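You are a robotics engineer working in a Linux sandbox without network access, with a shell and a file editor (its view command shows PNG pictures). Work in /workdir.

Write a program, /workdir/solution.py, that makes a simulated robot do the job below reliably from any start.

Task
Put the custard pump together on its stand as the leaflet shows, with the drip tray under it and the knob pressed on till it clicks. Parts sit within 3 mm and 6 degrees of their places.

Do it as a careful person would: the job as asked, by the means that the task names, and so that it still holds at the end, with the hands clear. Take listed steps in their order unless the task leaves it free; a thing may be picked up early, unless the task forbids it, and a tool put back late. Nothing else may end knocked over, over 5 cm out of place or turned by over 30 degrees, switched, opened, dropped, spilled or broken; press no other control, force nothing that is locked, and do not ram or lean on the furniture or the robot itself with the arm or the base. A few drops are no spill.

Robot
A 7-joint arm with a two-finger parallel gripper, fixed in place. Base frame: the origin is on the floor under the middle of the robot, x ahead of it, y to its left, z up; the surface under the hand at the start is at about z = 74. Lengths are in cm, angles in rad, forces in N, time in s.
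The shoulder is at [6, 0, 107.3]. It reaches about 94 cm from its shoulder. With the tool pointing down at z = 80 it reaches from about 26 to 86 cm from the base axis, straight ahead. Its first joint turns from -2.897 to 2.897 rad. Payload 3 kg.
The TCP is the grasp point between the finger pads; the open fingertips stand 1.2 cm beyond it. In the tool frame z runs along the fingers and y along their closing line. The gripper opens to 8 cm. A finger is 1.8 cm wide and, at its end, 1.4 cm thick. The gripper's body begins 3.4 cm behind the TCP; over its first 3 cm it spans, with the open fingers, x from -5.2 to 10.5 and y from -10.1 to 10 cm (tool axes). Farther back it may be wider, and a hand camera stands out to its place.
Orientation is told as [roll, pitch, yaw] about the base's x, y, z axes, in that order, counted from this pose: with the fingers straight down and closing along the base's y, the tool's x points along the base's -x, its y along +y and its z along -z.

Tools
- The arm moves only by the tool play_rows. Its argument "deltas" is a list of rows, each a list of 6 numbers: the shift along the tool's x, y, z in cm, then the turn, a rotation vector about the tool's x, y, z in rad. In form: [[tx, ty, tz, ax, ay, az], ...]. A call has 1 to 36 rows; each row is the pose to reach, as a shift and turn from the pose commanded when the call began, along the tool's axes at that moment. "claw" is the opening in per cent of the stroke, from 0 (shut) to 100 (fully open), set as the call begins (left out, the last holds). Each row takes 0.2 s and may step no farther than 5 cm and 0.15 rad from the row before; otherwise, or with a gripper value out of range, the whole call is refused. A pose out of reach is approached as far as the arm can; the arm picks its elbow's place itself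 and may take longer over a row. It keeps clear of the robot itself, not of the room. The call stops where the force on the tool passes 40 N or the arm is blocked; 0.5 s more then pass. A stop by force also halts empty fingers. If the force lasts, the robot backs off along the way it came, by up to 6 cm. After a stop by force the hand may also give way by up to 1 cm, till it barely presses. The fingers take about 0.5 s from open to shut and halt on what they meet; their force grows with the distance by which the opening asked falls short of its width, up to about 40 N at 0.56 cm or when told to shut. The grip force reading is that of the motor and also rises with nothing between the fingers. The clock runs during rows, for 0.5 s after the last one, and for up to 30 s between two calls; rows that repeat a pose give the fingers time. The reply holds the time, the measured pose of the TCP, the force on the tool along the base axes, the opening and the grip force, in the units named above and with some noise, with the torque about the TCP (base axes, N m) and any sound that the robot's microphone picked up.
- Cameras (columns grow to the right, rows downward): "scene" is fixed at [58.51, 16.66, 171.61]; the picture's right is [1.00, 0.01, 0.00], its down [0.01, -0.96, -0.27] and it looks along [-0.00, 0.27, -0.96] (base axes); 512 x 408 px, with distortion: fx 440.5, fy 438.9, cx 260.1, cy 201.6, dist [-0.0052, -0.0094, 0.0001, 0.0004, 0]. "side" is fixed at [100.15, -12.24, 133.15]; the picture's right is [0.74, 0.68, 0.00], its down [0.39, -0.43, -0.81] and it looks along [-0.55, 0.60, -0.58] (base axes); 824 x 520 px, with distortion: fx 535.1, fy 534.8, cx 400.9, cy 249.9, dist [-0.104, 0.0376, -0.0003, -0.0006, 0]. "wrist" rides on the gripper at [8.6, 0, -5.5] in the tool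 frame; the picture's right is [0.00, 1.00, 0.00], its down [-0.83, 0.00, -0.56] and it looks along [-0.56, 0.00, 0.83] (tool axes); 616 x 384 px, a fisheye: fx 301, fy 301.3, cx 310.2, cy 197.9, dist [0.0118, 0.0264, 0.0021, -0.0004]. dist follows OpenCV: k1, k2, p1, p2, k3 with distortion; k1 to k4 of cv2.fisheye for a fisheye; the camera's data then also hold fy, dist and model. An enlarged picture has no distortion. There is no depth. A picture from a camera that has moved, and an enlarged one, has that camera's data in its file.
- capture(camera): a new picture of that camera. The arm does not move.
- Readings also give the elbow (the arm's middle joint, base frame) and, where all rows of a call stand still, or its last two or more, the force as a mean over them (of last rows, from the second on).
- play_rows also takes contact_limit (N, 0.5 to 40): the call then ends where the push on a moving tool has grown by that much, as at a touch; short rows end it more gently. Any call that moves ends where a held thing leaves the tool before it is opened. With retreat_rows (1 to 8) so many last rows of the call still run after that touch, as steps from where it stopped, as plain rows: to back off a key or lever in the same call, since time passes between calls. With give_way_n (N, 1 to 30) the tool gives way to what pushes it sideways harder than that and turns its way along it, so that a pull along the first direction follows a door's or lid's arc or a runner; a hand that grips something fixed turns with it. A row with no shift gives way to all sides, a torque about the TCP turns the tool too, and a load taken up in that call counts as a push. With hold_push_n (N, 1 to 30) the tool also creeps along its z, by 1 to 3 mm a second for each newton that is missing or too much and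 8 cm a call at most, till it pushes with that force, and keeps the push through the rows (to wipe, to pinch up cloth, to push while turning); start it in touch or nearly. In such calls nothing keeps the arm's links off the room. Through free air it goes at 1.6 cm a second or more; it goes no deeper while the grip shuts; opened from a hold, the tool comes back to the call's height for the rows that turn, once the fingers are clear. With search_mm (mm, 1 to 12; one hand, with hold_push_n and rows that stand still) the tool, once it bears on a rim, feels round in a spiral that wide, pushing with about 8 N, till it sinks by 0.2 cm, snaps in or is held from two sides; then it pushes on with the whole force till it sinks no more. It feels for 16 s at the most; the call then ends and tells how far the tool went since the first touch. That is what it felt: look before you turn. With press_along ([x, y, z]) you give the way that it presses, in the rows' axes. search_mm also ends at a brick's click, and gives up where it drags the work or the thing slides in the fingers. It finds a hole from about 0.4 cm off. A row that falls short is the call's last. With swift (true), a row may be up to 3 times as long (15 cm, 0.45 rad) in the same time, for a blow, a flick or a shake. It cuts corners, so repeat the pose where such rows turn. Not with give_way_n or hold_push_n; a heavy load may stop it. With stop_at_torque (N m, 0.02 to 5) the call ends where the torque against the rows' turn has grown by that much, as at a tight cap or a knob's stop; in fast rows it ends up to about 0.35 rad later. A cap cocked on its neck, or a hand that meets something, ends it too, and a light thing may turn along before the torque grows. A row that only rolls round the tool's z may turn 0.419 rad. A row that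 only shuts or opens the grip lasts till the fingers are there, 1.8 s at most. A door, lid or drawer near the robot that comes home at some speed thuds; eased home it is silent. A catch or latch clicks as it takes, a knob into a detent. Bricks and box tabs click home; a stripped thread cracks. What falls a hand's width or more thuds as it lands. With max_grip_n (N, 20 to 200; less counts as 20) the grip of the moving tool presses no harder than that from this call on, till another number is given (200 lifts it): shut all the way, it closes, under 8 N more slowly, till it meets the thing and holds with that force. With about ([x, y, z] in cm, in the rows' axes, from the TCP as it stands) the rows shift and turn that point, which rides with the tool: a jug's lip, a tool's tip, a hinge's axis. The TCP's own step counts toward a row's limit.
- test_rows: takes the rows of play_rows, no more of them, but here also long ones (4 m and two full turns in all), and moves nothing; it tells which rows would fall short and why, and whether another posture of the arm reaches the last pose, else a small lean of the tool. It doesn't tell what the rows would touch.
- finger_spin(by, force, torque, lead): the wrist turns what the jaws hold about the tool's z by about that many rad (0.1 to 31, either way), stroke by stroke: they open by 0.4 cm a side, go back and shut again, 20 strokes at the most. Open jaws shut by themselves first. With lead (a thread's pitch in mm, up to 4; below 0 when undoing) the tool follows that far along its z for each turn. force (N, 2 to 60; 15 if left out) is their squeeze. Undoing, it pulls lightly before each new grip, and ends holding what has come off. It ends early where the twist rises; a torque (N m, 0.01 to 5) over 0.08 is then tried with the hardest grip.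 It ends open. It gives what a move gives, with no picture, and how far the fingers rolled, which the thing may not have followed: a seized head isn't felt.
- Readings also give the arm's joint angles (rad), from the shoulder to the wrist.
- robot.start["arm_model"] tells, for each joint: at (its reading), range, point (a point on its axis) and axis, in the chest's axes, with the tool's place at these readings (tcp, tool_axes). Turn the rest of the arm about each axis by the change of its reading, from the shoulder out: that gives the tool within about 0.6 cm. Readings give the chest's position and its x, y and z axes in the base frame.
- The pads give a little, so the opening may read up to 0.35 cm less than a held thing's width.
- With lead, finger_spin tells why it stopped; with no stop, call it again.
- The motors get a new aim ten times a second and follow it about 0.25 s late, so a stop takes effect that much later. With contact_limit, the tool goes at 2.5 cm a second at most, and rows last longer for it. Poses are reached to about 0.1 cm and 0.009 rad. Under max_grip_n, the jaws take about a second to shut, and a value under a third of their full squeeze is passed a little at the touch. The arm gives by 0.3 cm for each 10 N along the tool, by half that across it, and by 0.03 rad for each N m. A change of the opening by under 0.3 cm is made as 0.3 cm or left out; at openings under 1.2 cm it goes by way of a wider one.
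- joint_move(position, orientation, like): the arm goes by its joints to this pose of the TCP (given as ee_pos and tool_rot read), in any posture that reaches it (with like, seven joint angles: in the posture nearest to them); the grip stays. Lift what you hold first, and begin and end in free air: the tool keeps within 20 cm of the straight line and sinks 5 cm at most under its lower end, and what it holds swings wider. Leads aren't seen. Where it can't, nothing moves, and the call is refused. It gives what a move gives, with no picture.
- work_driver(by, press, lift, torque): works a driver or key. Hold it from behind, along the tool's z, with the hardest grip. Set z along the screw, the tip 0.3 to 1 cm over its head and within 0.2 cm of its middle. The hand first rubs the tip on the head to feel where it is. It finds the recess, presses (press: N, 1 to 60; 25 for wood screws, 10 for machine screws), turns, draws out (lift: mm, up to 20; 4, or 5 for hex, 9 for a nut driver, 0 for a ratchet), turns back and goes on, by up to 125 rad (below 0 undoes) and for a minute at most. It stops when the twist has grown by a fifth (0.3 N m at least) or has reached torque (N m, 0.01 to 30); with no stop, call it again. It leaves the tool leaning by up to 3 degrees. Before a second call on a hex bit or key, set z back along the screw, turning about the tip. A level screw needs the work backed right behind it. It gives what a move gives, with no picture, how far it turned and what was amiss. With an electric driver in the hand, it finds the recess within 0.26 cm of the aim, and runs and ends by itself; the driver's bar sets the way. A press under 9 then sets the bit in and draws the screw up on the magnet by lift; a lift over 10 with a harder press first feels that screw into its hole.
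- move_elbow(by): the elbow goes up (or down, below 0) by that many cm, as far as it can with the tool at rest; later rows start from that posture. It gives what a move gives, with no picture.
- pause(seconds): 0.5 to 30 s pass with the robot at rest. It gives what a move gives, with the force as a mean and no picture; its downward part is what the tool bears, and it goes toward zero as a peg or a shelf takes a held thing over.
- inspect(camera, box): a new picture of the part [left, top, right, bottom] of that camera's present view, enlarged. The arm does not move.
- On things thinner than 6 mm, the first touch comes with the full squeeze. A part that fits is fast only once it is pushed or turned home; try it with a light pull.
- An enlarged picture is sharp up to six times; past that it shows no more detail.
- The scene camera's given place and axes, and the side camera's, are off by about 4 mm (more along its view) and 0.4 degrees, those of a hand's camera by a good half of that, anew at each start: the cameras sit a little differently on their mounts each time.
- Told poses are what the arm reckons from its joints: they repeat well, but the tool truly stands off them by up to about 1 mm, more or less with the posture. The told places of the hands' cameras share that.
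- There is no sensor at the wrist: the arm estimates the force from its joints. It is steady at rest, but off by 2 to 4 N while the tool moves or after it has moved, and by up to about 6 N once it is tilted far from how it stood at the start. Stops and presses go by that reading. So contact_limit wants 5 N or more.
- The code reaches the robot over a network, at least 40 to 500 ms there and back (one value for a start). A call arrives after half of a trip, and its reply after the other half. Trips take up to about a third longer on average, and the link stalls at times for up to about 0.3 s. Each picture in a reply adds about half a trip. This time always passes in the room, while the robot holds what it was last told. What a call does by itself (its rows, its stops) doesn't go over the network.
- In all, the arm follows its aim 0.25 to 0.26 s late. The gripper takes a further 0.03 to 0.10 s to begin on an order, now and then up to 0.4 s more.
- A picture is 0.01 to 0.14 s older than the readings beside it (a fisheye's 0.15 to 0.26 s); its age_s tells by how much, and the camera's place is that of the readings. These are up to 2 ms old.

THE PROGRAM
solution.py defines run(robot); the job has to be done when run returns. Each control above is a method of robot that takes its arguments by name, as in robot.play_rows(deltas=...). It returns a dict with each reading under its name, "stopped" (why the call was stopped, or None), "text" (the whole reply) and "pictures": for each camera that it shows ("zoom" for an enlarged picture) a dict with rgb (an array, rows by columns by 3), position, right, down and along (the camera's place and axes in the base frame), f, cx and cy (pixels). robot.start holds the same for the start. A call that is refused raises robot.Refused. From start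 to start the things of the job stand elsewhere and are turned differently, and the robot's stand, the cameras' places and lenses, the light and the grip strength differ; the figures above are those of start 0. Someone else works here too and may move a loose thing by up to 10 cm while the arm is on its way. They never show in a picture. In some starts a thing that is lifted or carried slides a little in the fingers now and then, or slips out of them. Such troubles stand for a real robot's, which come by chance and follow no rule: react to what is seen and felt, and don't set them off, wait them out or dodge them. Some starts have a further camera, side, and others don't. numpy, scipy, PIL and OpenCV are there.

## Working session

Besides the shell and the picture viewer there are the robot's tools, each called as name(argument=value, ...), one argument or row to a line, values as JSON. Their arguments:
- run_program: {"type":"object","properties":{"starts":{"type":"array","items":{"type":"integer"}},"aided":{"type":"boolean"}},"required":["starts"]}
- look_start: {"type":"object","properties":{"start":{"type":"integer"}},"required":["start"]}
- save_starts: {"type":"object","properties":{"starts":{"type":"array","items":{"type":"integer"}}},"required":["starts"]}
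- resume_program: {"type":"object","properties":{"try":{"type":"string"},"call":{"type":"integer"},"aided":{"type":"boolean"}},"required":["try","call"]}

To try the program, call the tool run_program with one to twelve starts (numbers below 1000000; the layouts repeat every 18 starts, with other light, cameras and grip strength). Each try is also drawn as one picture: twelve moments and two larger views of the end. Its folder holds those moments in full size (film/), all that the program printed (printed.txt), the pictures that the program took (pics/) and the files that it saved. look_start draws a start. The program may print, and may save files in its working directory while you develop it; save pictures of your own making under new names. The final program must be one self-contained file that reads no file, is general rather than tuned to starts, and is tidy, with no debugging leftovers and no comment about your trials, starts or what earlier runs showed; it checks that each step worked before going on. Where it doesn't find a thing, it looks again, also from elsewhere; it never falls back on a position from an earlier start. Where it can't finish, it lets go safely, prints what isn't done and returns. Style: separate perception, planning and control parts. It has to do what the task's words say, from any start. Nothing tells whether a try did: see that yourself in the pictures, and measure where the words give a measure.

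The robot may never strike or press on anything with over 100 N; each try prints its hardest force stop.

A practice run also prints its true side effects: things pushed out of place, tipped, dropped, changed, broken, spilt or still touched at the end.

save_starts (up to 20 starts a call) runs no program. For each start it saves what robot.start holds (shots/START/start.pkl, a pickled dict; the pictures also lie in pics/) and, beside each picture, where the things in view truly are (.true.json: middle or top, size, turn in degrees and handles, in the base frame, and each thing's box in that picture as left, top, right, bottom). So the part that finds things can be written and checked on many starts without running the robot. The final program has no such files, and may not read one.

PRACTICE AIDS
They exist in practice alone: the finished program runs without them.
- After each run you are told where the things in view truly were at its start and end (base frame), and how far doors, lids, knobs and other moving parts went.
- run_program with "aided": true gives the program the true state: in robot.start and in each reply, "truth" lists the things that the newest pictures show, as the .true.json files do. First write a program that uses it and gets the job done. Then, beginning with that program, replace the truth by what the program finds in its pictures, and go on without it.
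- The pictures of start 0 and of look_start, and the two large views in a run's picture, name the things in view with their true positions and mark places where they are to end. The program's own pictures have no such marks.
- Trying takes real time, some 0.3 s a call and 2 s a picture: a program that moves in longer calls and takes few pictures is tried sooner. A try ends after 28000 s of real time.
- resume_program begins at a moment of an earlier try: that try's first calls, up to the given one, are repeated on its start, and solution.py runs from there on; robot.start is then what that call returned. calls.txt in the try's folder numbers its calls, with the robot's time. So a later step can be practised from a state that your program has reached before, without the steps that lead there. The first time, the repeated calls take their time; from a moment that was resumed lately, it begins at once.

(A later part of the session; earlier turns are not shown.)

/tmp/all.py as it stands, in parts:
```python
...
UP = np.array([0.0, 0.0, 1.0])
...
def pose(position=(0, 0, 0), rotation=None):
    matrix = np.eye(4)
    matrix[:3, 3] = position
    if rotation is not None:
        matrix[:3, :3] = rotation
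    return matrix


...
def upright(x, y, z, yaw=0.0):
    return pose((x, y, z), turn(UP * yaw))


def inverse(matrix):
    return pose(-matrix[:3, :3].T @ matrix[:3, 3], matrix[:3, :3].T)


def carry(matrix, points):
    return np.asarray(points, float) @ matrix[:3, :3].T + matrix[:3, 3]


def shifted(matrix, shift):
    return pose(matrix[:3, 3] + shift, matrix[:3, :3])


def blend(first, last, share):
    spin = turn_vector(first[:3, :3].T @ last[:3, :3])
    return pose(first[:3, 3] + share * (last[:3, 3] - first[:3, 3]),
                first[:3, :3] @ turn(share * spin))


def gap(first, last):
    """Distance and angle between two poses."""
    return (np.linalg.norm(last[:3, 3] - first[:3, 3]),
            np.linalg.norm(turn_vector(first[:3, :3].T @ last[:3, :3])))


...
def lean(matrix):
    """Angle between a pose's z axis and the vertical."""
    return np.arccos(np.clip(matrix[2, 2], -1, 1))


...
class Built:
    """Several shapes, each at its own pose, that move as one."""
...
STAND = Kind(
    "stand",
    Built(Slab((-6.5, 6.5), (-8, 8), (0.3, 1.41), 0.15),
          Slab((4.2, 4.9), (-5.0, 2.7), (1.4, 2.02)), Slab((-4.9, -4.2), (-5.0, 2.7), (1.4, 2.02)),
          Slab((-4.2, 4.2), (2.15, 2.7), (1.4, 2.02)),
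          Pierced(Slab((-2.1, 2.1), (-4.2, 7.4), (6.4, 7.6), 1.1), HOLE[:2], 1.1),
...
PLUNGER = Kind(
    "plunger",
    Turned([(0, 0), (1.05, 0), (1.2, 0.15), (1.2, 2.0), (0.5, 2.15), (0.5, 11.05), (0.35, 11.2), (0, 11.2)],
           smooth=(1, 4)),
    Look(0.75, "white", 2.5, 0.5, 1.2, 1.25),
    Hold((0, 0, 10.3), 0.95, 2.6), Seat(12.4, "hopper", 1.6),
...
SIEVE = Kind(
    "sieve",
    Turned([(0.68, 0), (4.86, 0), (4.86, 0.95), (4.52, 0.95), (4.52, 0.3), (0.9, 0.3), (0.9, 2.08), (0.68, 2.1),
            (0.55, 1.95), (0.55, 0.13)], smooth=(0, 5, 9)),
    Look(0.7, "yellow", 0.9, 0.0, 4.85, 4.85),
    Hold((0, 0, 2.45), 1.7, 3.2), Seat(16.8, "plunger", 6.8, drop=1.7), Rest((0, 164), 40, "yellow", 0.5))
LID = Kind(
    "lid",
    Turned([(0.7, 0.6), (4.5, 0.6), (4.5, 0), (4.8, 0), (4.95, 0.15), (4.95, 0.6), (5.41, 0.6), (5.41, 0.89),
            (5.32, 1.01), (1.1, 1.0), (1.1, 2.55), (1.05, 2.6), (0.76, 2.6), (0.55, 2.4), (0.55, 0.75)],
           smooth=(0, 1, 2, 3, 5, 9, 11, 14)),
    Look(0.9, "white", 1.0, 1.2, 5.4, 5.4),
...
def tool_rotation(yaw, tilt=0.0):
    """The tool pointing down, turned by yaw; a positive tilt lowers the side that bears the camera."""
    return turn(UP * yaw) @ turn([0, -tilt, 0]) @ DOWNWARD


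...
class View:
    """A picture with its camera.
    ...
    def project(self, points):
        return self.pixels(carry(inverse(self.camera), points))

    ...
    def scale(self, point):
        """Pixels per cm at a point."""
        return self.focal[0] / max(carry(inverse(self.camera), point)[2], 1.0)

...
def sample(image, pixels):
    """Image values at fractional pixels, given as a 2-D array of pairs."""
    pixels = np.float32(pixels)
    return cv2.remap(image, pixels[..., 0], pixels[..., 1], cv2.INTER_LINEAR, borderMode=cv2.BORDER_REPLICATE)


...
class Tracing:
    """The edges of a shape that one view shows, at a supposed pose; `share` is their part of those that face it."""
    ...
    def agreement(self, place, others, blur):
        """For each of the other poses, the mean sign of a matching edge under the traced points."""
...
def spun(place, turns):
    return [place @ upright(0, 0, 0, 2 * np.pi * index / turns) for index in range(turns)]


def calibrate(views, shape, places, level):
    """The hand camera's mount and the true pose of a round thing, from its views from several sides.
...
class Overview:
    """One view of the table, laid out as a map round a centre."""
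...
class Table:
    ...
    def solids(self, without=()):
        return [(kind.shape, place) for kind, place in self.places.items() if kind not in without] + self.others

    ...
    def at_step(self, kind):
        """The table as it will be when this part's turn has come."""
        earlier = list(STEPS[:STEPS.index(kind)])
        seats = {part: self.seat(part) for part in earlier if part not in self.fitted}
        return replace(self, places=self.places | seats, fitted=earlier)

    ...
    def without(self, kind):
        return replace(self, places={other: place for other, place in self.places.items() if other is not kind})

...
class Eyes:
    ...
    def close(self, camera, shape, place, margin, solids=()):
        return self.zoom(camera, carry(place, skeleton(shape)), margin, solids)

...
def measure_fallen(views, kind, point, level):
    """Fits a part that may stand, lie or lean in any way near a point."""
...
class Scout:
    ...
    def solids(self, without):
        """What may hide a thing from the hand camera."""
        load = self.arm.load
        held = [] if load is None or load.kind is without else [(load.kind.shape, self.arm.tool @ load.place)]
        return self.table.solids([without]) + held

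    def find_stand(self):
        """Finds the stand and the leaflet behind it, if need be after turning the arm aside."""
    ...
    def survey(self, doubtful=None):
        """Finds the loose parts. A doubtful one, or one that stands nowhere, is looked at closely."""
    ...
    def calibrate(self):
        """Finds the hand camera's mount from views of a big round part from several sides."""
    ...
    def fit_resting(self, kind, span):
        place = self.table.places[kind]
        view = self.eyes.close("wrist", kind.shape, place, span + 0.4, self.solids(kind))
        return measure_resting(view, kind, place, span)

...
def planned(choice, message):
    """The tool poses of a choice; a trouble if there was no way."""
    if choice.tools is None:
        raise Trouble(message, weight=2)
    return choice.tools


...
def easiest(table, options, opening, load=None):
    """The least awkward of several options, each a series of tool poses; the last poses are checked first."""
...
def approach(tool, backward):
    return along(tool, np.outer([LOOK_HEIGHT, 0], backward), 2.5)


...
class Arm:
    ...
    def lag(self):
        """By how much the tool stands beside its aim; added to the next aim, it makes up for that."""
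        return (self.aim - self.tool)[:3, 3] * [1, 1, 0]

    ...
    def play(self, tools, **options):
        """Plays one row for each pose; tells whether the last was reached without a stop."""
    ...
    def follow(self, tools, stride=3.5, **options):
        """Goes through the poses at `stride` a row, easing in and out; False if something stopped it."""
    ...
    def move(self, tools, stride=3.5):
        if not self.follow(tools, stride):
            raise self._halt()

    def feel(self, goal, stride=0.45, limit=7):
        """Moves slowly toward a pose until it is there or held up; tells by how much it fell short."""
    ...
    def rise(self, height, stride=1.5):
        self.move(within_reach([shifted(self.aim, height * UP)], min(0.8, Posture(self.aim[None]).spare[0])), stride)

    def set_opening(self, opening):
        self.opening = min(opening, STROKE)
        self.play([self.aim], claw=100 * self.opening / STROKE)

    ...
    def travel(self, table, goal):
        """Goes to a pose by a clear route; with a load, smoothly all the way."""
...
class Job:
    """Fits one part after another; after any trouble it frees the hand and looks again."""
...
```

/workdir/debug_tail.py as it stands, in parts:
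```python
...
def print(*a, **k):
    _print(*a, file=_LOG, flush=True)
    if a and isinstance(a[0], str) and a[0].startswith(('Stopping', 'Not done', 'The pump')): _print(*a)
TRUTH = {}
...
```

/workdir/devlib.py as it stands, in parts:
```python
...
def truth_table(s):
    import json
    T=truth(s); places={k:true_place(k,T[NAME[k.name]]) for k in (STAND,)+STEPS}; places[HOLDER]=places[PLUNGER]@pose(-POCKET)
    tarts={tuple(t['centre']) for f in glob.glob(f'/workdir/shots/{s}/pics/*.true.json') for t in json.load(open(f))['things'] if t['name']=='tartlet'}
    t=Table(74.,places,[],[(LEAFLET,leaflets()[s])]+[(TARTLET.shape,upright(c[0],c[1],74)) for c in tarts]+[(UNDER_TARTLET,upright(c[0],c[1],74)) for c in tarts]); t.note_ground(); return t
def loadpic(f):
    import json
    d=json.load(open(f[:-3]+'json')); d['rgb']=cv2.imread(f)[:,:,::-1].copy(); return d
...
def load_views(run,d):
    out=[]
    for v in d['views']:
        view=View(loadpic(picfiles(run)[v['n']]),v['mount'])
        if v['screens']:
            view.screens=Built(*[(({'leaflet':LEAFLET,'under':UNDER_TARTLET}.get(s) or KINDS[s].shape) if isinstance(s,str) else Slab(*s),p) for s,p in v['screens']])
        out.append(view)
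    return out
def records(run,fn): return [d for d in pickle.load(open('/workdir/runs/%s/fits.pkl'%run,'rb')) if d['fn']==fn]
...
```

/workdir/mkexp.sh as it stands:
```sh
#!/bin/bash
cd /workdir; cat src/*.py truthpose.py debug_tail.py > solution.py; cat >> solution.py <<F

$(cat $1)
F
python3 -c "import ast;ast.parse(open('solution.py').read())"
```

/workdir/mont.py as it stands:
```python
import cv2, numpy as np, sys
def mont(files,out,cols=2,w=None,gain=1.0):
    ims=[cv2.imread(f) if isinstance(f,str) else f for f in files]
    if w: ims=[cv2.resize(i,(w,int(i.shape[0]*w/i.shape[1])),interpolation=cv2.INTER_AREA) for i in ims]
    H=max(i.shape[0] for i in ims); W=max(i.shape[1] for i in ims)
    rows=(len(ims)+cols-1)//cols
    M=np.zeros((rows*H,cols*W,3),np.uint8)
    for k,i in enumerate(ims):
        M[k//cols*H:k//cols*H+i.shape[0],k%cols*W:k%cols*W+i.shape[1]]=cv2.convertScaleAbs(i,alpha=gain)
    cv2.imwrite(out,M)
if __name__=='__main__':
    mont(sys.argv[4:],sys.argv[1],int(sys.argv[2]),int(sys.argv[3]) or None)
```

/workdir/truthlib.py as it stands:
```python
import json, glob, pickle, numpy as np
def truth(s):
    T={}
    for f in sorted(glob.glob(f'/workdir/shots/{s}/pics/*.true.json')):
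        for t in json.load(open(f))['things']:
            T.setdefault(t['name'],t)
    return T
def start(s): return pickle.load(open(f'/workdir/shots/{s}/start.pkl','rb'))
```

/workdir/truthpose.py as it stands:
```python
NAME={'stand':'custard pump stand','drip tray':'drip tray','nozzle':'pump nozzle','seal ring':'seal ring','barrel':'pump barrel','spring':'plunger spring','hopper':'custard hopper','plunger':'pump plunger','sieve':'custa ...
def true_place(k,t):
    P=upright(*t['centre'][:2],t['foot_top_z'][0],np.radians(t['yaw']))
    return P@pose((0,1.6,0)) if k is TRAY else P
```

```bash
cd /workdir && cat > /tmp/p77d.py <<'EOF'
exec(open('/workdir/devlib.py').read())
def whiteness(views,place,point):
    r=[]
    for v in views:
        w=Overview(v,point,13.7).colours['white']; c=carry(place,1.7*UP); s=v.scale(c)
        r.append(round(float(sample(cv2.GaussianBlur(w,(0,0),0.5*s)-cv2.GaussianBlur(w,(0,0),2.5*s),v.project(c)[None,None])[0,0]),2))
    return r
if sys.argv[1]=='a':
  run='037_start77'; mount=np.load('/tmp/m77.npy'); T=np.load('/tmp/p77true.npy')
  tb=truth_table(77%18); tb.places[STAND]=upright(60.9,29.9,74,np.radians(-40)); tb=tb.at_step(PLUNGER).without(PLUNGER); out=[]
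  for pair in ((390,392),(411,413),(429,431),(488,490)):
    views=[View(loadpic('/workdir/runs/%s/pics/%d_zoom.png'%(run,n)),mount) for n in pair]
    for v in views: v.screens=Built(*tb.solids())
    v=views[0]; tool=v.told@inverse(pose((8.6,0,-5.5),np.array([[0,1,0],[-.826,0,-.563],[-.563,0,.826]]).T)); p=np.r_[tool[:2,3],74.]
    m=measure_fallen(views,PLUNGER,p,74.)
    print('%d: %.2f e%.1f'%(pair[0],m.score,gap(m.place,T)[0]),m.place[:3,3],round(np.degrees(lean(m.place))),whiteness(views,m.place,p),[round(float(Tracing(v,PLUNGER.shape,m.place).share),2) for v in views],[round(float(Tracing(v,PLUNGER.shape,m.place).agreement(m.place,m.place[None],1.5)[0]),2) for v in views])
else:
  out=[]
  for r in sorted(glob.glob('/workdir/runs/040_*')):
    run=r.split('/')[-1]
    for d in records(run,'fallen'): out.append(str(whiteness(load_views(run,d),d['out'],d['point'])))
  print(' '.join(out))
EOF
export OMP_NUM_THREADS=1; (timeout 570 python3 /tmp/p77d.py a & timeout 570 python3 /tmp/p77d.py b; wait) 2>&1 | tail -8
```

```text
[0.63, 0.23] [0.63, 0.23] [0.23, 0.66] [0.24, 0.65] [0.02, 0.07] [0.42, 0.4] [0.22, 0.62] [0.48, 0.13] [0.0, 0.0] [-0.0, 0.0] [-0.0, 0.0] [-0.0, 0.0] [0.01, 0.03] [0.39, 0.67] [0.38, 0.67] [0.49, 0.74] [0.49, 0.17] [-0.0, -0.0] [0.42, 0.71] [0.24, 0.21] [0.22, 0.21] [0.22, 0.2]
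390: 0.21 e1.1 [80.66 28.99 76.  ] 36 [-0.0, -0.01] [1.0, 1.0] [0.28, 0.14]
411: 0.27 e24.6 [59.56 28.39 88.16] 169 [-0.06, -0.02] [0.45, 0.31] [0.51, 0.44]
429: 0.18 e21.4 [86.02  8.48 75.52] 87 [-0.01, -0.0] [1.0, 1.0] [0.21, 0.14]
488: 0.23 e1.0 [80.75 28.86 75.83] 28 [-0.0, -0.0] [1.0, 1.0] [0.24, 0.22]
```

```bash
cd /workdir && cat > exp_chord.py <<'EOF'
def _run(robot):
    job = Job(robot); table = job.table; arm = job.arm
    job.scout.find_stand(); job.scout.survey(); job.scout.calibrate()
    for kind, R, half, grip in ((SIEVE, 4.86, 3.88, 200), (SIEVE, 4.86, 3.7, 200), (SIEVE, 4.86, 3.88, 20), (LID, 5.41, 3.88, 200)):
        x = np.sqrt(R * R - half * half) + 0.9
        try:
            def opts(): return [approach(spot @ pose((s * x, 0, 1.4), tool_rotation(0)), UP) for spot in spun(table.places[kind], 24) for s in (1, -1)]
            tools = planned(easiest(table.without(kind), opts(), 8.0), 'no way'); before = table.places[kind]
            arm.set_opening(8); arm.travel(table, tools[0]); table.places[kind] = job.scout.fit_resting(kind, 3.0).place
            above, g = pose((table.places[kind] - before)[:3, 3]) @ tools[[0, -1]]
            arm.move([blend(above, g, 0.5)], 1.5); short = arm.feel(shifted(g, arm.lag()))
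            arm.play([arm.aim], claw=0, max_grip_n=grip); w = [arm.width]
            arm.play([arm.aim] * 5); w.append(arm.width)
            arm.follow([shifted(arm.aim, 1.5 * UP)], 0.5); w.append(arm.width)
            arm.play([arm.aim] * 25); w.append(arm.width)
            job.scout.eyes.close('wrist', kind.shape, table.places[kind], 2); t = TRUTH[NAME[kind.name]]
            print('RESULT', kind.name, half, grip, 'short %.2f' % short, w, t['centre'], t['tilt'], t['foot_top_z'])
            arm.follow([shifted(arm.aim, -1.4 * UP)], 0.5); arm.set_opening(8); arm.rise(7)
            table.places[kind] = upright(*t['centre'][:2], table.level)
        except Trouble as e: print('RESULT', e)
EOF
./mkexp.sh exp_chord.py
```

```text
(no output)
```

run_program(
  starts=[83,5],
  aided=true,
)

```text
start 83: the program ran to its end; ended at 164 s after 100 calls; force stops 0; side effects: none; picture: runs/041_start83/film.png
truly, at the start (base frame, cm): custard pump stand middle [53.4, 35.1, 77.8], turned -49.0 degrees; drip tray middle [42.7, 22.3, 74.9], turned -170.0 degrees; pump nozzle middle [74.5, 21.8, 76.4], turned -16.0 degrees; seal ring middle [51.9, 5.4, 74.4], turned 144.0 degrees; pump barrel middle [56.6, 9.7, 76.6], turned 7.0 degrees; plunger spring middle [62.5, 14.6, 75.3], turned 110.0 degrees; custard hopper middle [43.3, 45.7, 77.6], turned -43.0 degrees; pump plunger middle [71.3, 26.3, 80.1], turned -35.0 degrees; custard sieve middle [36.3, 61.7, 75.0], turned -101.0 degrees; hopper lid middle [24.2, 41.5, 75.3], turned -153.0 degrees; plunger knob middle [64.6, 5.5, 75.3], turned -139.0 degrees
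truly, at the end (base frame, cm): custard pump stand middle [53.4, 35.1, 77.8], turned -49.0 degrees; drip tray middle [42.7, 22.3, 74.9], turned -170.0 degrees; pump nozzle middle [74.5, 21.8, 76.4], turned -16.0 degrees; seal ring middle [51.9, 5.4, 74.4], turned 144.0 degrees; pump barrel middle [56.6, 9.7, 76.6], turned 7.0 degrees; plunger spring middle [62.5, 14.6, 75.3], turned 110.0 degrees; custard hopper middle [43.3, 45.7, 77.6], turned -43.0 degrees; pump plunger middle [71.3, 26.3, 80.1], turned -35.0 degrees; custard sieve middle [33.4, 52.8, 75.0], turned -77.0 degrees; hopper lid middle [25.0, 42.8, 75.3], turned -153.0 degrees; plunger knob middle [64.6, 5.5, 75.3], turned -139.0 degrees

start 5: the program ran to its end; ended at 170 s after 92 calls; force stops 0; side effects: none; picture: runs/041_start5/film.png
truly, at the start (base frame, cm): custard pump stand middle [63.6, 35.3, 77.8], turned -45.0 degrees; drip tray middle [62.8, 8.4, 74.9], turned 40.0 degrees; pump nozzle middle [70.2, 24.5, 76.4], turned -136.0 degrees; seal ring middle [76.5, 8.9, 74.4], turned 7.0 degrees; pump barrel middle [68.5, 13.9, 76.6], turned -47.0 degrees; plunger spring middle [54.6, 19.4, 75.3], turned -117.0 degrees; custard hopper middle [52.5, 51.3, 77.6], turned 114.0 degrees; pump plunger middle [81.0, 28.8, 80.1], turned -33.0 degrees; custard sieve middle [34.0, 43.3, 75.0], turned 7.0 degrees; hopper lid middle [43.7, 30.1, 75.3], turned -73.0 degrees; plunger knob middle [73.7, 17.0, 75.3], turned -72.0 degrees
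truly, at the end (base frame, cm): custard pump stand middle [63.6, 35.3, 77.8], turned -45.0 degrees; drip tray middle [62.8, 8.4, 74.9], turned 40.0 degrees; pump nozzle middle [70.2, 24.5, 76.4], turned -136.0 degrees; seal ring middle [76.5, 8.9, 74.4], turned 7.0 degrees; pump barrel middle [68.5, 13.9, 76.6], turned -47.0 degrees; plunger spring middle [54.6, 19.4, 75.3], turned -117.0 degrees; custard hopper middle [52.5, 51.3, 77.6], turned 114.0 degrees; pump plunger middle [81.0, 28.8, 80.1], turned -33.0 degrees; custard sieve middle [31.1, 38.3, 75.0], turned -40.0 degrees; hopper lid middle [42.5, 29.0, 75.3], turned -71.0 degrees; plunger knob middle [73.7, 17.0, 75.3], turned -72.0 degrees; pump parts holder middle [78.6, 30.3, 75.1], turned -33.0 degrees; custard pump leaflet middle [83.2, 51.1, 87.3], turned -37.0 degrees
```

```bash
cd /workdir && grep -ah "RESULT\|Error" runs/041_*/log.txt | cut -c1-150
```

```text
RESULT sieve 3.88 200 short -0.05 [0.0, 0.0, 0.0, 0.0] [33.0, 41.6, 75.0] 0 [74.0, 76.1]
RESULT sieve 3.7 200 short -0.06 [0.0, 0.0, 0.0, 0.0] [32.0, 39.9, 75.0] 0 [74.0, 76.1]
RESULT sieve 3.88 20 short -0.06 [0.0, 0.0, 0.0, 0.0] [31.1, 38.3, 75.0] 0 [74.0, 76.1]
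RESULT lid 3.88 200 short 0.01 [0.0, 0.0, 0.0, 0.0] [42.5, 29.0, 75.3] 0 [74.0, 76.6]
RESULT sieve 3.88 200 short 0.03 [0.0, 0.0, 0.0, 0.0] [33.8, 56.2, 75.0] 0 [74.0, 76.1]
RESULT sieve 3.7 200 short -0.02 [0.0, 0.0, 0.0, 0.0] [33.5, 54.5, 75.0] 0 [74.0, 76.1]
RESULT sieve 3.88 20 short -0.04 [0.0, 0.0, 0.0, 0.0] [33.4, 52.8, 75.0] 0 [74.0, 76.1]
RESULT lid 3.88 200 short -0.04 [0.0, 0.0, 0.0, 0.0] [25.0, 42.8, 75.3] 0 [74.0, 76.6]
```

```bash
cd /workdir; ls; cat build.sh; wc -l src/*
```

```text
L
S
bench_plan.py
build.sh
debug_tail.py
devlib.py
exp_chord.py
exp_drop.py
exp_plunger.py
exp_ring.py
exp_ring2.py
explib.py
leaflets.pkl
margins.py
measure.py
mkexp.sh
mont.py
mount0.npy
pics
ringexp.py
ringpicks.py
runs
shots
solution.py
src
src_before_tidy
start0
sub.py
test_cal.py
test_fallen.py
test_find.py
test_held.py
test_neigh.py
test_plan.py
tp2.py
tp3.py
tp4.py
tp_ring.py
tp_tray.py
truthlib.py
truthpose.py
why.py
#!/bin/bash
cd /workdir
cat src/*.py > solution.py
if [ "$1" != final ]; then cat truthpose.py debug_tail.py >> solution.py; fi
python3 -c "import ast;ast.parse(open('solution.py').read())" && wc -l solution.py
   102 src/a_head.py
   226 src/b_shapes.py
   201 src/c_parts.py
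   101 src/c_robot.py
   143 src/d_view.py
   118 src/e_fit.py
   143 src/f_find.py
   142 src/g_table.py
   234 src/h_eyes.py
   262 src/i_scout.py
   474 src/k_plan.py
   128 src/m_arm.py
   245 src/p_job.py
  2519 total
```

```bash
cd /workdir; ./build.sh final; cat src/a_head.py src/b_shapes.py src/c_parts.py
```

```text
2519 solution.py
"""Assembles the custard pump on its stand. Lengths are in cm, angles in rad, forces in N."""

import itertools
from collections import Counter
from dataclasses import dataclass, replace
from functools import cache

import cv2
import numpy as np
from scipy.optimize import least_squares
from scipy.spatial.transform import Rotation

UP = np.array([0.0, 0.0, 1.0])
DOWNWARD = np.diag([-1.0, 1.0, -1.0])


class Trouble(Exception):
    """A step did not work out; the message says what was seen or felt, the weight how much patience it uses up."""

    def __init__(self, message, weight=1):
        super().__init__(message)
        self.weight = weight


class Impasse(Exception):
    """The job cannot be finished."""


# ======================================================================================
# Poses (4 x 4 matrices)
# ======================================================================================

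def pose(position=(0, 0, 0), rotation=None):
    matrix = np.eye(4)
    matrix[:3, 3] = position
    if rotation is not None:
        matrix[:3, :3] = rotation
    return matrix


def turn(rotation_vector):
    return cv2.Rodrigues(np.array(rotation_vector, float))[0]


def turn_vector(rotation):
    return Rotation.from_matrix(rotation[:3, :3]).as_rotvec()


def upright(x, y, z, yaw=0.0):
    return pose((x, y, z), turn(UP * yaw))


def inverse(matrix):
    return pose(-matrix[:3, :3].T @ matrix[:3, 3], matrix[:3, :3].T)


def carry(matrix, points):
    return np.asarray(points, float) @ matrix[:3, :3].T + matrix[:3, 3]


def shifted(matrix, shift):
    return pose(matrix[:3, 3] + shift, matrix[:3, :3])


def blend(first, last, share):
    spin = turn_vector(first[:3, :3].T @ last[:3, :3])
    return pose(first[:3, 3] + share * (last[:3, 3] - first[:3, 3]),
                first[:3, :3] @ turn(share * spin))


def gap(first, last):
    """Distance and angle between two poses."""
    return (np.linalg.norm(last[:3, 3] - first[:3, 3]),
            np.linalg.norm(turn_vector(first[:3, :3].T @ last[:3, :3])))


def unit(vectors):
    vectors = np.asarray(vectors, float)
    return vectors / np.maximum(np.linalg.norm(vectors, axis=-1, keepdims=True), 1e-9)


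def dot(first, second):
    return np.sum(first * second, axis=-1, keepdims=True)


def wrap(angle):
    return (angle + np.pi) % (2 * np.pi) - np.pi


def heading(vector):
    return np.arctan2(vector[1], vector[0])


def lean(matrix):
    """Angle between a pose's z axis and the vertical."""
    return np.arccos(np.clip(matrix[2, 2], -1, 1))


def turn_onto(source, target):
    """The smallest rotation that takes one direction to another."""
    axis = np.cross(source, target)
    return turn(unit(axis) * np.arctan2(np.linalg.norm(axis), np.dot(source, target)))


# ======================================================================================
# Shapes: each tells how far points are from it and which edges a camera would see
# ======================================================================================

class Turned:
    """A solid of revolution about z, from its outline of (radius, height) corners.

    Corners listed in `smooth` do not show as an edge.
    """

    CELL = 0.02
    ROOM = 2.0

    def __init__(self, outline, smooth=()):
        self.outline = np.array(outline, float)
        self.radius, self.height = self.outline.max(axis=0)
        self.rims = [corner for index, corner in enumerate(self.outline)
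                     if corner[0] > 0 and index not in smooth]
        self.extent = np.array([self.radius + self.ROOM, self.height + 2 * self.ROOM])
        solid = np.zeros(np.int32(self.extent[::-1] / self.CELL) + 2, np.uint8)
        cv2.fillPoly(solid, [np.int32(np.round((self.outline + [0, self.ROOM]) / self.CELL))], 1)
        outside, inside = (cv2.distanceTransform(mask, cv2.DIST_L2, 5) for mask in (1 - solid, solid))
        self.section = (outside - np.maximum(inside - 1, 0)) * self.CELL

    def distance(self, points):
        radius, height = np.hypot(points[..., 0], points[..., 1]), points[..., 2]
        column = np.int32(np.minimum(radius, self.extent[0]) / self.CELL + 0.5)
        row = np.int32(np.clip(height + self.ROOM, 0, self.extent[1]) / self.CELL + 0.5)
        beyond = np.hypot(np.maximum(radius - self.radius, 0),
                          np.maximum(np.abs(height - self.height / 2) - self.height / 2, 0))
        near = self.section[row, column]
        return np.where(beyond > self.ROOM, np.maximum(beyond, near), near)

    def contains(self, points):
        return self.distance(points) < -0.015

    def edges(self, eye, spacing):
        """Points and directions of the rims, and of the outline as seen from `eye`."""
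        points, directions = [np.zeros((0, 3))], [np.zeros((0, 3))]
        for radius, height in self.rims:
            angle = np.linspace(0, 2 * np.pi, int(2 * np.pi * radius / spacing) + 4, endpoint=False)
            points.append(np.c_[radius * np.cos(angle), radius * np.sin(angle), height + 0 * angle])
            directions.append(np.c_[-np.sin(angle), np.cos(angle), 0 * angle])
        for low, high in zip(self.outline, np.roll(self.outline, -1, axis=0)):
            out, rise = high - low
            if rise < 0.25 or min(low[0], high[0]) == 0:
                continue
            cosine = (low[0] + out / rise * (eye[2] - low[1])) / max(np.hypot(*eye[:2]), 1e-6)
            if abs(cosine) >= 1:
                continue
            count = int(np.hypot(out, rise) / spacing) + 1
            radius, height = (low + (np.arange(count)[:, None] + 0.5) / count * (high - low)).T
            for angle in heading(eye) + np.array([-1, 1]) * np.arccos(cosine):
                points.append(np.c_[radius * np.cos(angle), radius * np.sin(angle), height])
                directions.append(np.tile(unit([out * np.cos(angle), out * np.sin(angle), rise]),
                                          (count, 1)))
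        return np.vstack(points), np.vstack(directions)


@dataclass(eq=False)
class Slab:
    """An upright prism over a rectangle with rounded corners, hollow if `wall` is given."""

    x: tuple
    y: tuple
    z: tuple
    corner: float = 0.0
    wall: float = 0.0

    def _sideways(self, points):
        across = np.abs(points[..., 0] - sum(self.x) / 2) - (self.x[1] - self.x[0]) / 2 + self.corner
        along = np.abs(points[..., 1] - sum(self.y) / 2) - (self.y[1] - self.y[0]) / 2 + self.corner
        side = (np.hypot(np.maximum(across, 0), np.maximum(along, 0))
                + np.minimum(np.maximum(across, along), 0) - self.corner)
        return np.maximum(side, -self.wall - side) if self.wall else side

    def distance(self, points):
        side = self._sideways(points)
        level = np.abs(points[..., 2] - sum(self.z) / 2) - (self.z[1] - self.z[0]) / 2
        return np.hypot(np.maximum(side, 0), np.maximum(level, 0)) + np.minimum(np.maximum(side, level), 0)

    def contains(self, points):
        height = points[..., 2]
        return (self._sideways(points) < -0.03) & (height > self.z[0] + 0.03) & (height < self.z[1] - 0.03)

    def border(self, spacing, inset=0.0):
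        """Points and directions round the rectangle."""
        radius = max(self.corner - inset, 0.0)
        keep = inset + radius
        (left, right), (near, far) = self.x, self.y
        centres = np.array([[right - keep, far - keep], [left + keep, far - keep],
                            [left + keep, near + keep], [right - keep, near + keep]])
        points, angles = [], []
        for index, centre in enumerate(centres):
            count = int(radius * np.pi / 2 / spacing)
            arc = (index + (np.arange(count) + 0.5) / max(count, 1)) * np.pi / 2
            run = centres[(index + 1) % 4] - centre
            count = int(np.linalg.norm(run) / spacing)
            share = (np.arange(count)[:, None] + 0.5) / max(count, 1)
            angles += [arc, np.full(count, (index + 1) * np.pi / 2)]
            points += [np.tile(centre, (len(arc), 1)), centre + share * run]
        angle = np.concatenate(angles)
        return (np.vstack(points) + radius * np.c_[np.cos(angle), np.sin(angle)],
                np.c_[-np.sin(angle), np.cos(angle), 0 * angle])

    def edges(self, eye, spacing):
        loops = [(0.0, self.z[0]), (0.0, self.z[1])] + ([(self.wall, self.z[1])] if self.wall else [])
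        points, directions = [], []
        for inset, height in loops:
            flat, along = self.border(spacing, inset)
            points.append(np.c_[flat, np.full(len(flat), height)])
            directions.append(along)
        return np.vstack(points), np.vstack(directions)


class Floor(Slab):
    """A slab that hides things but has no edges of its own."""

    def edges(self, eye, spacing):
        return np.zeros((2, 0, 3))


@dataclass(eq=False)
class Pierced:
    """A shape with an upright hole through it; the hole's wall is a shape of its own."""

    shape: Slab
    centre: tuple
    radius: float

    def distance(self, points):
        return np.maximum(self.shape.distance(points), self._within(points))

    def contains(self, points):
        return self.shape.contains(points) & (self._within(points) < 0)

    def edges(self, eye, spacing):
        return self.shape.edges(eye, spacing)

    def _within(self, points):
        return self.radius - np.hypot(points[..., 0] - self.centre[0], points[..., 1] - self.centre[1])


@dataclass(eq=False)
class Coil:
    """A wire wound about z, ending above the x axis."""

    middle: float
    wire: float
    height: float
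    turns: float

    @property
    def radius(self):
        return self.middle + self.wire

    def sleeve(self):
        """The tube that the turns fill."""
        inner = self.middle - self.wire
        return Turned([(inner, 0), (self.radius, 0), (self.radius, self.height), (inner, self.height)])

    def distance(self, points):
        return np.hypot(np.maximum(np.hypot(points[..., 0], points[..., 1]) - self.radius, 0),
                        np.maximum(np.abs(points[..., 2] - self.height / 2) - self.height / 2, 0))

    def contains(self, points):
        pitch = (self.height - 2 * self.wire) / self.turns
        phase = np.arctan2(points[..., 1], points[..., 0]) / (2 * np.pi)
        below = np.round((self.height - self.wire - points[..., 2]) / pitch + phase) - phase
        rise = points[..., 2] - (self.height - self.wire - below * pitch)
        out = np.hypot(points[..., 0], points[..., 1]) - self.middle
        return (below >= 0) & (below <= self.turns) & (np.hypot(out, rise) < self.wire - 0.025)

    def edges(self, eye, spacing):
        pitch = (self.height - 2 * self.wire) / self.turns
        below = np.arange(0, self.turns, spacing / (2 * np.pi * self.middle))
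        cosine, sine = np.cos(-2 * np.pi * below), np.sin(-2 * np.pi * below)
        core = np.c_[self.middle * cosine, self.middle * sine, self.height - self.wire - below * pitch]
        along = unit(np.c_[-sine, cosine, np.full(len(below), pitch / (2 * np.pi * self.middle))])
        aside = self.wire * unit(np.cross(along, eye - core))
        return np.vstack([core + aside, core - aside]), np.vstack([along, along])


class Built:
    """Several shapes, each at its own pose, that move as one."""

    def __init__(self, *members):
        self.members = [member if isinstance(member, tuple) else (member, np.eye(4)) for member in members]

    def distance(self, points):
        return np.min([shape.distance(carry(inverse(place), points)) for shape, place in self.members], axis=0)

    def contains(self, points):
        return np.any([shape.contains(carry(np.linalg.inv(place), points))
                       for shape, place in self.members], axis=0)

    def edges(self, eye, spacing):
        points, directions = [], []
        for shape, place in self.members:
            at, along = shape.edges(carry(np.linalg.inv(place), eye), spacing)
            points.append(carry(place, at))
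            directions.append(along @ place[:3, :3].T)
        return np.vstack(points), np.vstack(directions)


@cache
def skeleton(shape):
    """Points along a shape's edges and along its outline as seen from the side."""
    return shape.edges(np.array([1e3, 0, 0]), 0.7)[0]


@cache
def bounds(shape):
    """The middle and the half sizes of the box round a shape."""
    low, high = skeleton(shape).min(axis=0), skeleton(shape).max(axis=0)
    return (low + high) / 2, (high - low) / 2 + 0.1


def middle_of(shape, place):
    return carry(place, bounds(shape)[0])


def lowest(shape, place):
    return carry(place, skeleton(shape))[:, 2].min()


# ======================================================================================
# The pump's parts and the other things on the table
# ======================================================================================

@dataclass(frozen=True)
class Look:
    """How a thing shows from above: a band of one colour at one height. `least` is the score that tells it."""

    least: float
    colour: str
    height: float
    inner: float
    outer: float
    rim: float = 0.0
    turns: int = 1


@dataclass(frozen=True)
class Hold:
    """Where the fingers take a part (in its own axes), how wide it is there and their opening.

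    A soft part is squeezed only so far. The fingers close along the part's y, unless the hold is `crosswise`.
    In a `snug` hold one finger fills the part's hole: the tool cannot be tilted, and the part cannot slide sideways.
    """

    point: tuple
    width: float
    opening: float
    squeeze_to: float = 0.0
    crosswise: bool = False
    snug: bool = False

    def tight(self):
        """The same hold with the fingers opened no more than they must."""
        return replace(self, opening=self.opening - (0.3 if self.squeeze_to else 0.55) * (self.opening - self.width))


@dataclass(frozen=True)
class Rest:
    """How a part may lie after a fall, and how the pads can take it then.

    `leans` are those of its axis, and let go at a lean of `rights` it stands up by itself (in degrees).
    `colour` shows most at `anchor`, a height on that axis.
    """

    leans: tuple
    rights: float
    colour: str
    anchor: float
    holds: tuple = ()
    reversible: bool = False


@dataclass(frozen=True)
class Seat:
    """Where a part's foot sits over the stand's foot, what it slides on, and for how far.

    A part is let go `drop` above its seat where the hand cannot follow it all the way.
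    """

    height: float
    onto: str
    travel: float
    drop: float = 0.0


@dataclass(frozen=True, eq=False)
class Kind:
    name: str
    shape: object
    look: Look
    hold: Hold = None
    seat: Seat = None
    rest: Rest = None
    other_holds: tuple = ()


TABLE_LEVEL = 74.0
HOLE = np.array([0.0, -2.0, 7.6])
BORE = Turned([(0.85, 0), (1.3, 0), (1.3, 1.2), (0.95, 1.2), (0.85, 1.1)], smooth=(1, 2))
STAND = Kind(
    "stand",
    Built(Slab((-6.5, 6.5), (-8, 8), (0.3, 1.41), 0.15),
          Slab((4.2, 4.9), (-5.0, 2.7), (1.4, 2.02)), Slab((-4.9, -4.2), (-5.0, 2.7), (1.4, 2.02)),
          Slab((-4.2, 4.2), (2.15, 2.7), (1.4, 2.02)),
          Pierced(Slab((-2.1, 2.1), (-4.2, 7.4), (6.4, 7.6), 1.1), HOLE[:2], 1.1),
          (BORE, pose(HOLE - 1.2 * UP)),
          (Turned([(0, 0), (1.2, 0), (1.2, 5), (0, 5)], smooth=(1, 2)), pose((0, 5.4, 1.4)))),
    Look(0.5, "blue", 2.0, 0.0, 6.5, turns=36))

TRAY = Kind(
    "drip tray",
    Built(Slab((-4, 4), (-4, 4), (0.27, 1.38), 0.72, wall=0.27), Floor((-3.9, 3.9), (-3.9, 3.9), (0.05, 0.35), 0.72),
          Slab((-0.68, 0.68), (-7.2, -3.9), (0.18, 1.8), 0.15)),
    Look(0.75, "white", 1.0, 0.0, 4.0, turns=36),
    Hold((0, -5.9, 1.55), 1.35, 3.2, crosswise=True), Seat(1.4, "stand", 6.8), Rest((0,), 0, "white", 0.7),
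    (Hold((0, 3.87, 1.7), 0.25, 2.0), *(Hold((side, 0, 1.7), 0.25, 2.0, crosswise=True) for side in (-3.87, 3.87))))
NOZZLE = Kind(
    "nozzle",
    Turned([(0, 0), (0.48, 0), (0.8, 0.9), (0.8, 2.6), (1.2, 2.6), (1.2, 4.65), (1.05, 4.8), (0.5, 4.8),
            (0.5, 4.0), (0, 4.0)], smooth=(8,)),
    Look(0.7, "yellow", 4.6, 0.0, 1.2, 1.2),
    Hold((0, 0, 4.3), 2.35, 3.8), Seat(5.0, "stand", 2.6),
    Rest((0, 90, 180), 0, "yellow", 2.8,
         (Hold((0, 0, 3.9), 2.35, 3.8), Hold((0, 0, 1.2), 1.55, 3.2), Hold((0, 0, 2.4), 4.75, 6.0, crosswise=True))))
RING = Kind(
    "seal ring",
    Turned([(1.35, 0), (1.85, 0), (1.9, 0.05), (1.9, 0.75), (1.85, 0.8), (1.35, 0.8), (1.25, 0.7), (1.25, 0.1)],
           smooth=(0, 1, 4)),
    Look(0.6, "red", 0.7, 1.25, 1.9, 1.9),
    Hold((0, 1.44, 1.6), 0.85, 1.45, snug=True), Seat(7.6, "nozzle", 2.2, drop=2.2),
    Rest((0, 90), 45, "red", 0.4, (Hold((0, 0, 0.6), 2.75, 5.2, squeeze_to=2.75),), reversible=True),
    (Hold((0, 0, 1.33), 2.75, 5.2, squeeze_to=2.75),))
BARREL = Kind(
    "barrel",
    Turned([(1.4, 0), (1.7, 0), (1.7, 5.15), (1.66, 5.2), (1.4, 5.2), (1.27, 5.06), (1.27, 0.14)],
           smooth=(0, 3, 6)),
    Look(0.75, "dark", 5.1, 0.0, 1.25, 1.6),
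    Hold((0, 0, 4.4), 3.35, 4.8), Seat(8.4, "nozzle", 1.4),
    Rest((0, 90), 20, "steel", 2.6, (Hold((0, 0, 3.8), 3.35, 4.8), Hold((0, 0, 2.6), 5.15, 6.4, crosswise=True)),
         reversible=True))
SPRING = Kind(
    "spring", Coil(0.985, 0.16, 2.64, 5),
    Look(0.4, "green", 2.0, 0.5, 1.15, turns=8),
    Hold((0, 0, 2.7), 2.2, 3.7), Seat(9.8, "barrel", 3.8, drop=2.7),
    Rest((0, 90), 24, "green", 1.3, (Hold((0, 0, 2.35), 2.2, 3.7), Hold((0, 0, 1.3), 2.6, 4.0, crosswise=True)),
         reversible=True))
HOPPER = Kind(
    "hopper",
    Turned([(1.9, 0), (2.2, 0), (2.2, 2.0), (5.3, 4.6), (5.3, 7.2), (5.12, 7.2), (5.05, 7.13), (5.05, 4.85),
            (1.3, 1.8), (1.3, 1.4), (1.76, 1.4), (1.76, 0.14)], smooth=(0, 5, 9, 10, 11)),
    Look(0.6, "", 7.2, 0.0, 5.3, 5.2),
    Hold((0, 5.15, 6.6), 0.35, 2.4), Seat(12.2, "barrel", 1.4),
    Rest((0, 56, 90, 180), 14, "steel", 4.3, tuple(Hold((0, side, 6.3), 0.35, 2.4) for side in (-5.15, 5.15))))
PLUNGER = Kind(
    "plunger",
    Turned([(0, 0), (1.05, 0), (1.2, 0.15), (1.2, 2.0), (0.5, 2.15), (0.5, 11.05), (0.35, 11.2), (0, 11.2)],
           smooth=(1, 4)),
    Look(0.75, "white", 2.5, 0.5, 1.2, 1.25),
    Hold((0, 0, 10.3), 0.95, 2.6), Seat(12.4, "hopper", 1.6),
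    Rest((0, 94), 0, "white", 1.5,
         (*(Hold((0, 0, height), 0.95, 2.6) for height in (10.3, 8.0, 5.5, 3.6)), Hold((0, 0, 1.1), 2.35, 3.8))))
SIEVE = Kind(
    "sieve",
    Turned([(0.68, 0), (4.86, 0), (4.86, 0.95), (4.52, 0.95), (4.52, 0.3), (0.9, 0.3), (0.9, 2.08), (0.68, 2.1),
            (0.55, 1.95), (0.55, 0.13)], smooth=(0, 5, 9)),
    Look(0.7, "yellow", 0.9, 0.0, 4.85, 4.85),
    Hold((0, 0, 2.45), 1.7, 3.2), Seat(16.8, "plunger", 6.8, drop=1.7), Rest((0, 164), 40, "yellow", 0.5))
LID = Kind(
    "lid",
    Turned([(0.7, 0.6), (4.5, 0.6), (4.5, 0), (4.8, 0), (4.95, 0.15), (4.95, 0.6), (5.41, 0.6), (5.41, 0.89),
            (5.32, 1.01), (1.1, 1.0), (1.1, 2.55), (1.05, 2.6), (0.76, 2.6), (0.55, 2.4), (0.55, 0.75)],
           smooth=(0, 1, 2, 3, 5, 9, 11, 14)),
    Look(0.9, "white", 1.0, 1.2, 5.4, 5.4),
    Hold((0, 0, 2.55), 2.1, 3.6), Seat(18.8, "plunger", 4.2), Rest((0, 159), 40, "white", 0.8))
KNOB = Kind(
    "knob",
    Turned([(0.66, 0), (1.2, 0), (1.2, 1.0), (1.65, 1.0), (1.9, 1.25), (1.9, 2.19), (1.4, 2.7), (0, 2.7),
            (0, 1.05), (0.52, 1.05), (0.52, 0.14)], smooth=(0, 2, 6, 9, 10)),
    Look(0.8, "dark", 2.2, 0.0, 1.9, 1.9),
    Hold((0, 0, 2.1), 3.65, 5.2), Seat(22.55, "plunger", 1.05),
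    Rest((0, 58, 90, 180), 20, "dark", 1.5,
         (Hold((0, 0, 1.7), 3.65, 5.2), Hold((0, 0, -0.2), 2.35, 3.9), Hold((0, 0, 1.35), 2.65, 4.4, crosswise=True))))

STEPS = (TRAY, NOZZLE, RING, BARREL, SPRING, HOPPER, PLUNGER, SIEVE, LID, KNOB)

HOLDER = Kind(
    "parts holder",
    Built(Pierced(Slab((-5.5, 5.5), (-2.25, 2.25), (0, 2.3), 0.6), (2.75, 0), 1.4)),
    Look(0.65, "brown", 2.0, 0.0, 2.6, turns=36))
FINDING_ORDER = (SIEVE, LID, HOLDER, PLUNGER, HOPPER, TRAY, RING, SPRING, KNOB, NOZZLE, BARREL)
POCKET = np.array([2.75, 0.0, 0.5])
TARTLET = Kind(
    "tartlet", Turned([(0, 0.4), (1.8, 0.4), (2.55, 2.5), (1.9, 2.7), (0, 2.7)], smooth=(1,)),
    Look(1.0, "yellow", 2.5, 0.0, 1.8, 1.9))
UNDER_TARTLET = Turned([(0, 0), (6, 0), (6, 0.8), (0, 0.8)])
LEAFLET_SIZE = np.array([42.0, 30.3])
LEAFLET_SLOPE = np.radians(62)
LEAFLET = Built((Slab((-21, 21), (0, LEAFLET_SIZE[1]), (-0.2, 0)), pose((0, 0, 0.15), turn([LEAFLET_SLOPE, 0, 0]))))


def is_upright(place):
    return lean(place) < 0.35


def resting(kind, point, angle, yaw):
    """The place of a part that rests at a point, anchor over it, with its axis leaning by an angle toward yaw."""
    place = pose(rotation=turn(yaw * UP) @ turn([0, angle, 0])) @ pose(-kind.rest.anchor * UP)
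    return shifted(place, point - (lowest(kind.shape, place) if angle else place[2, 3]) * UP)


def ends(kind, place):
    """A part's place, and the same room filled the other way up if both its ends are alike."""
    return [place, place @ pose(kind.shape.height * UP, turn([np.pi, 0, 0]))] if kind.rest.reversible else [place]


def squared(place, direction):
    """A round part's place, spun about its axis so that its y comes nearest to a direction."""
    return place @ upright(0, 0, 0, heading(direction @ place[:3, :3]) - np.pi / 2)
```

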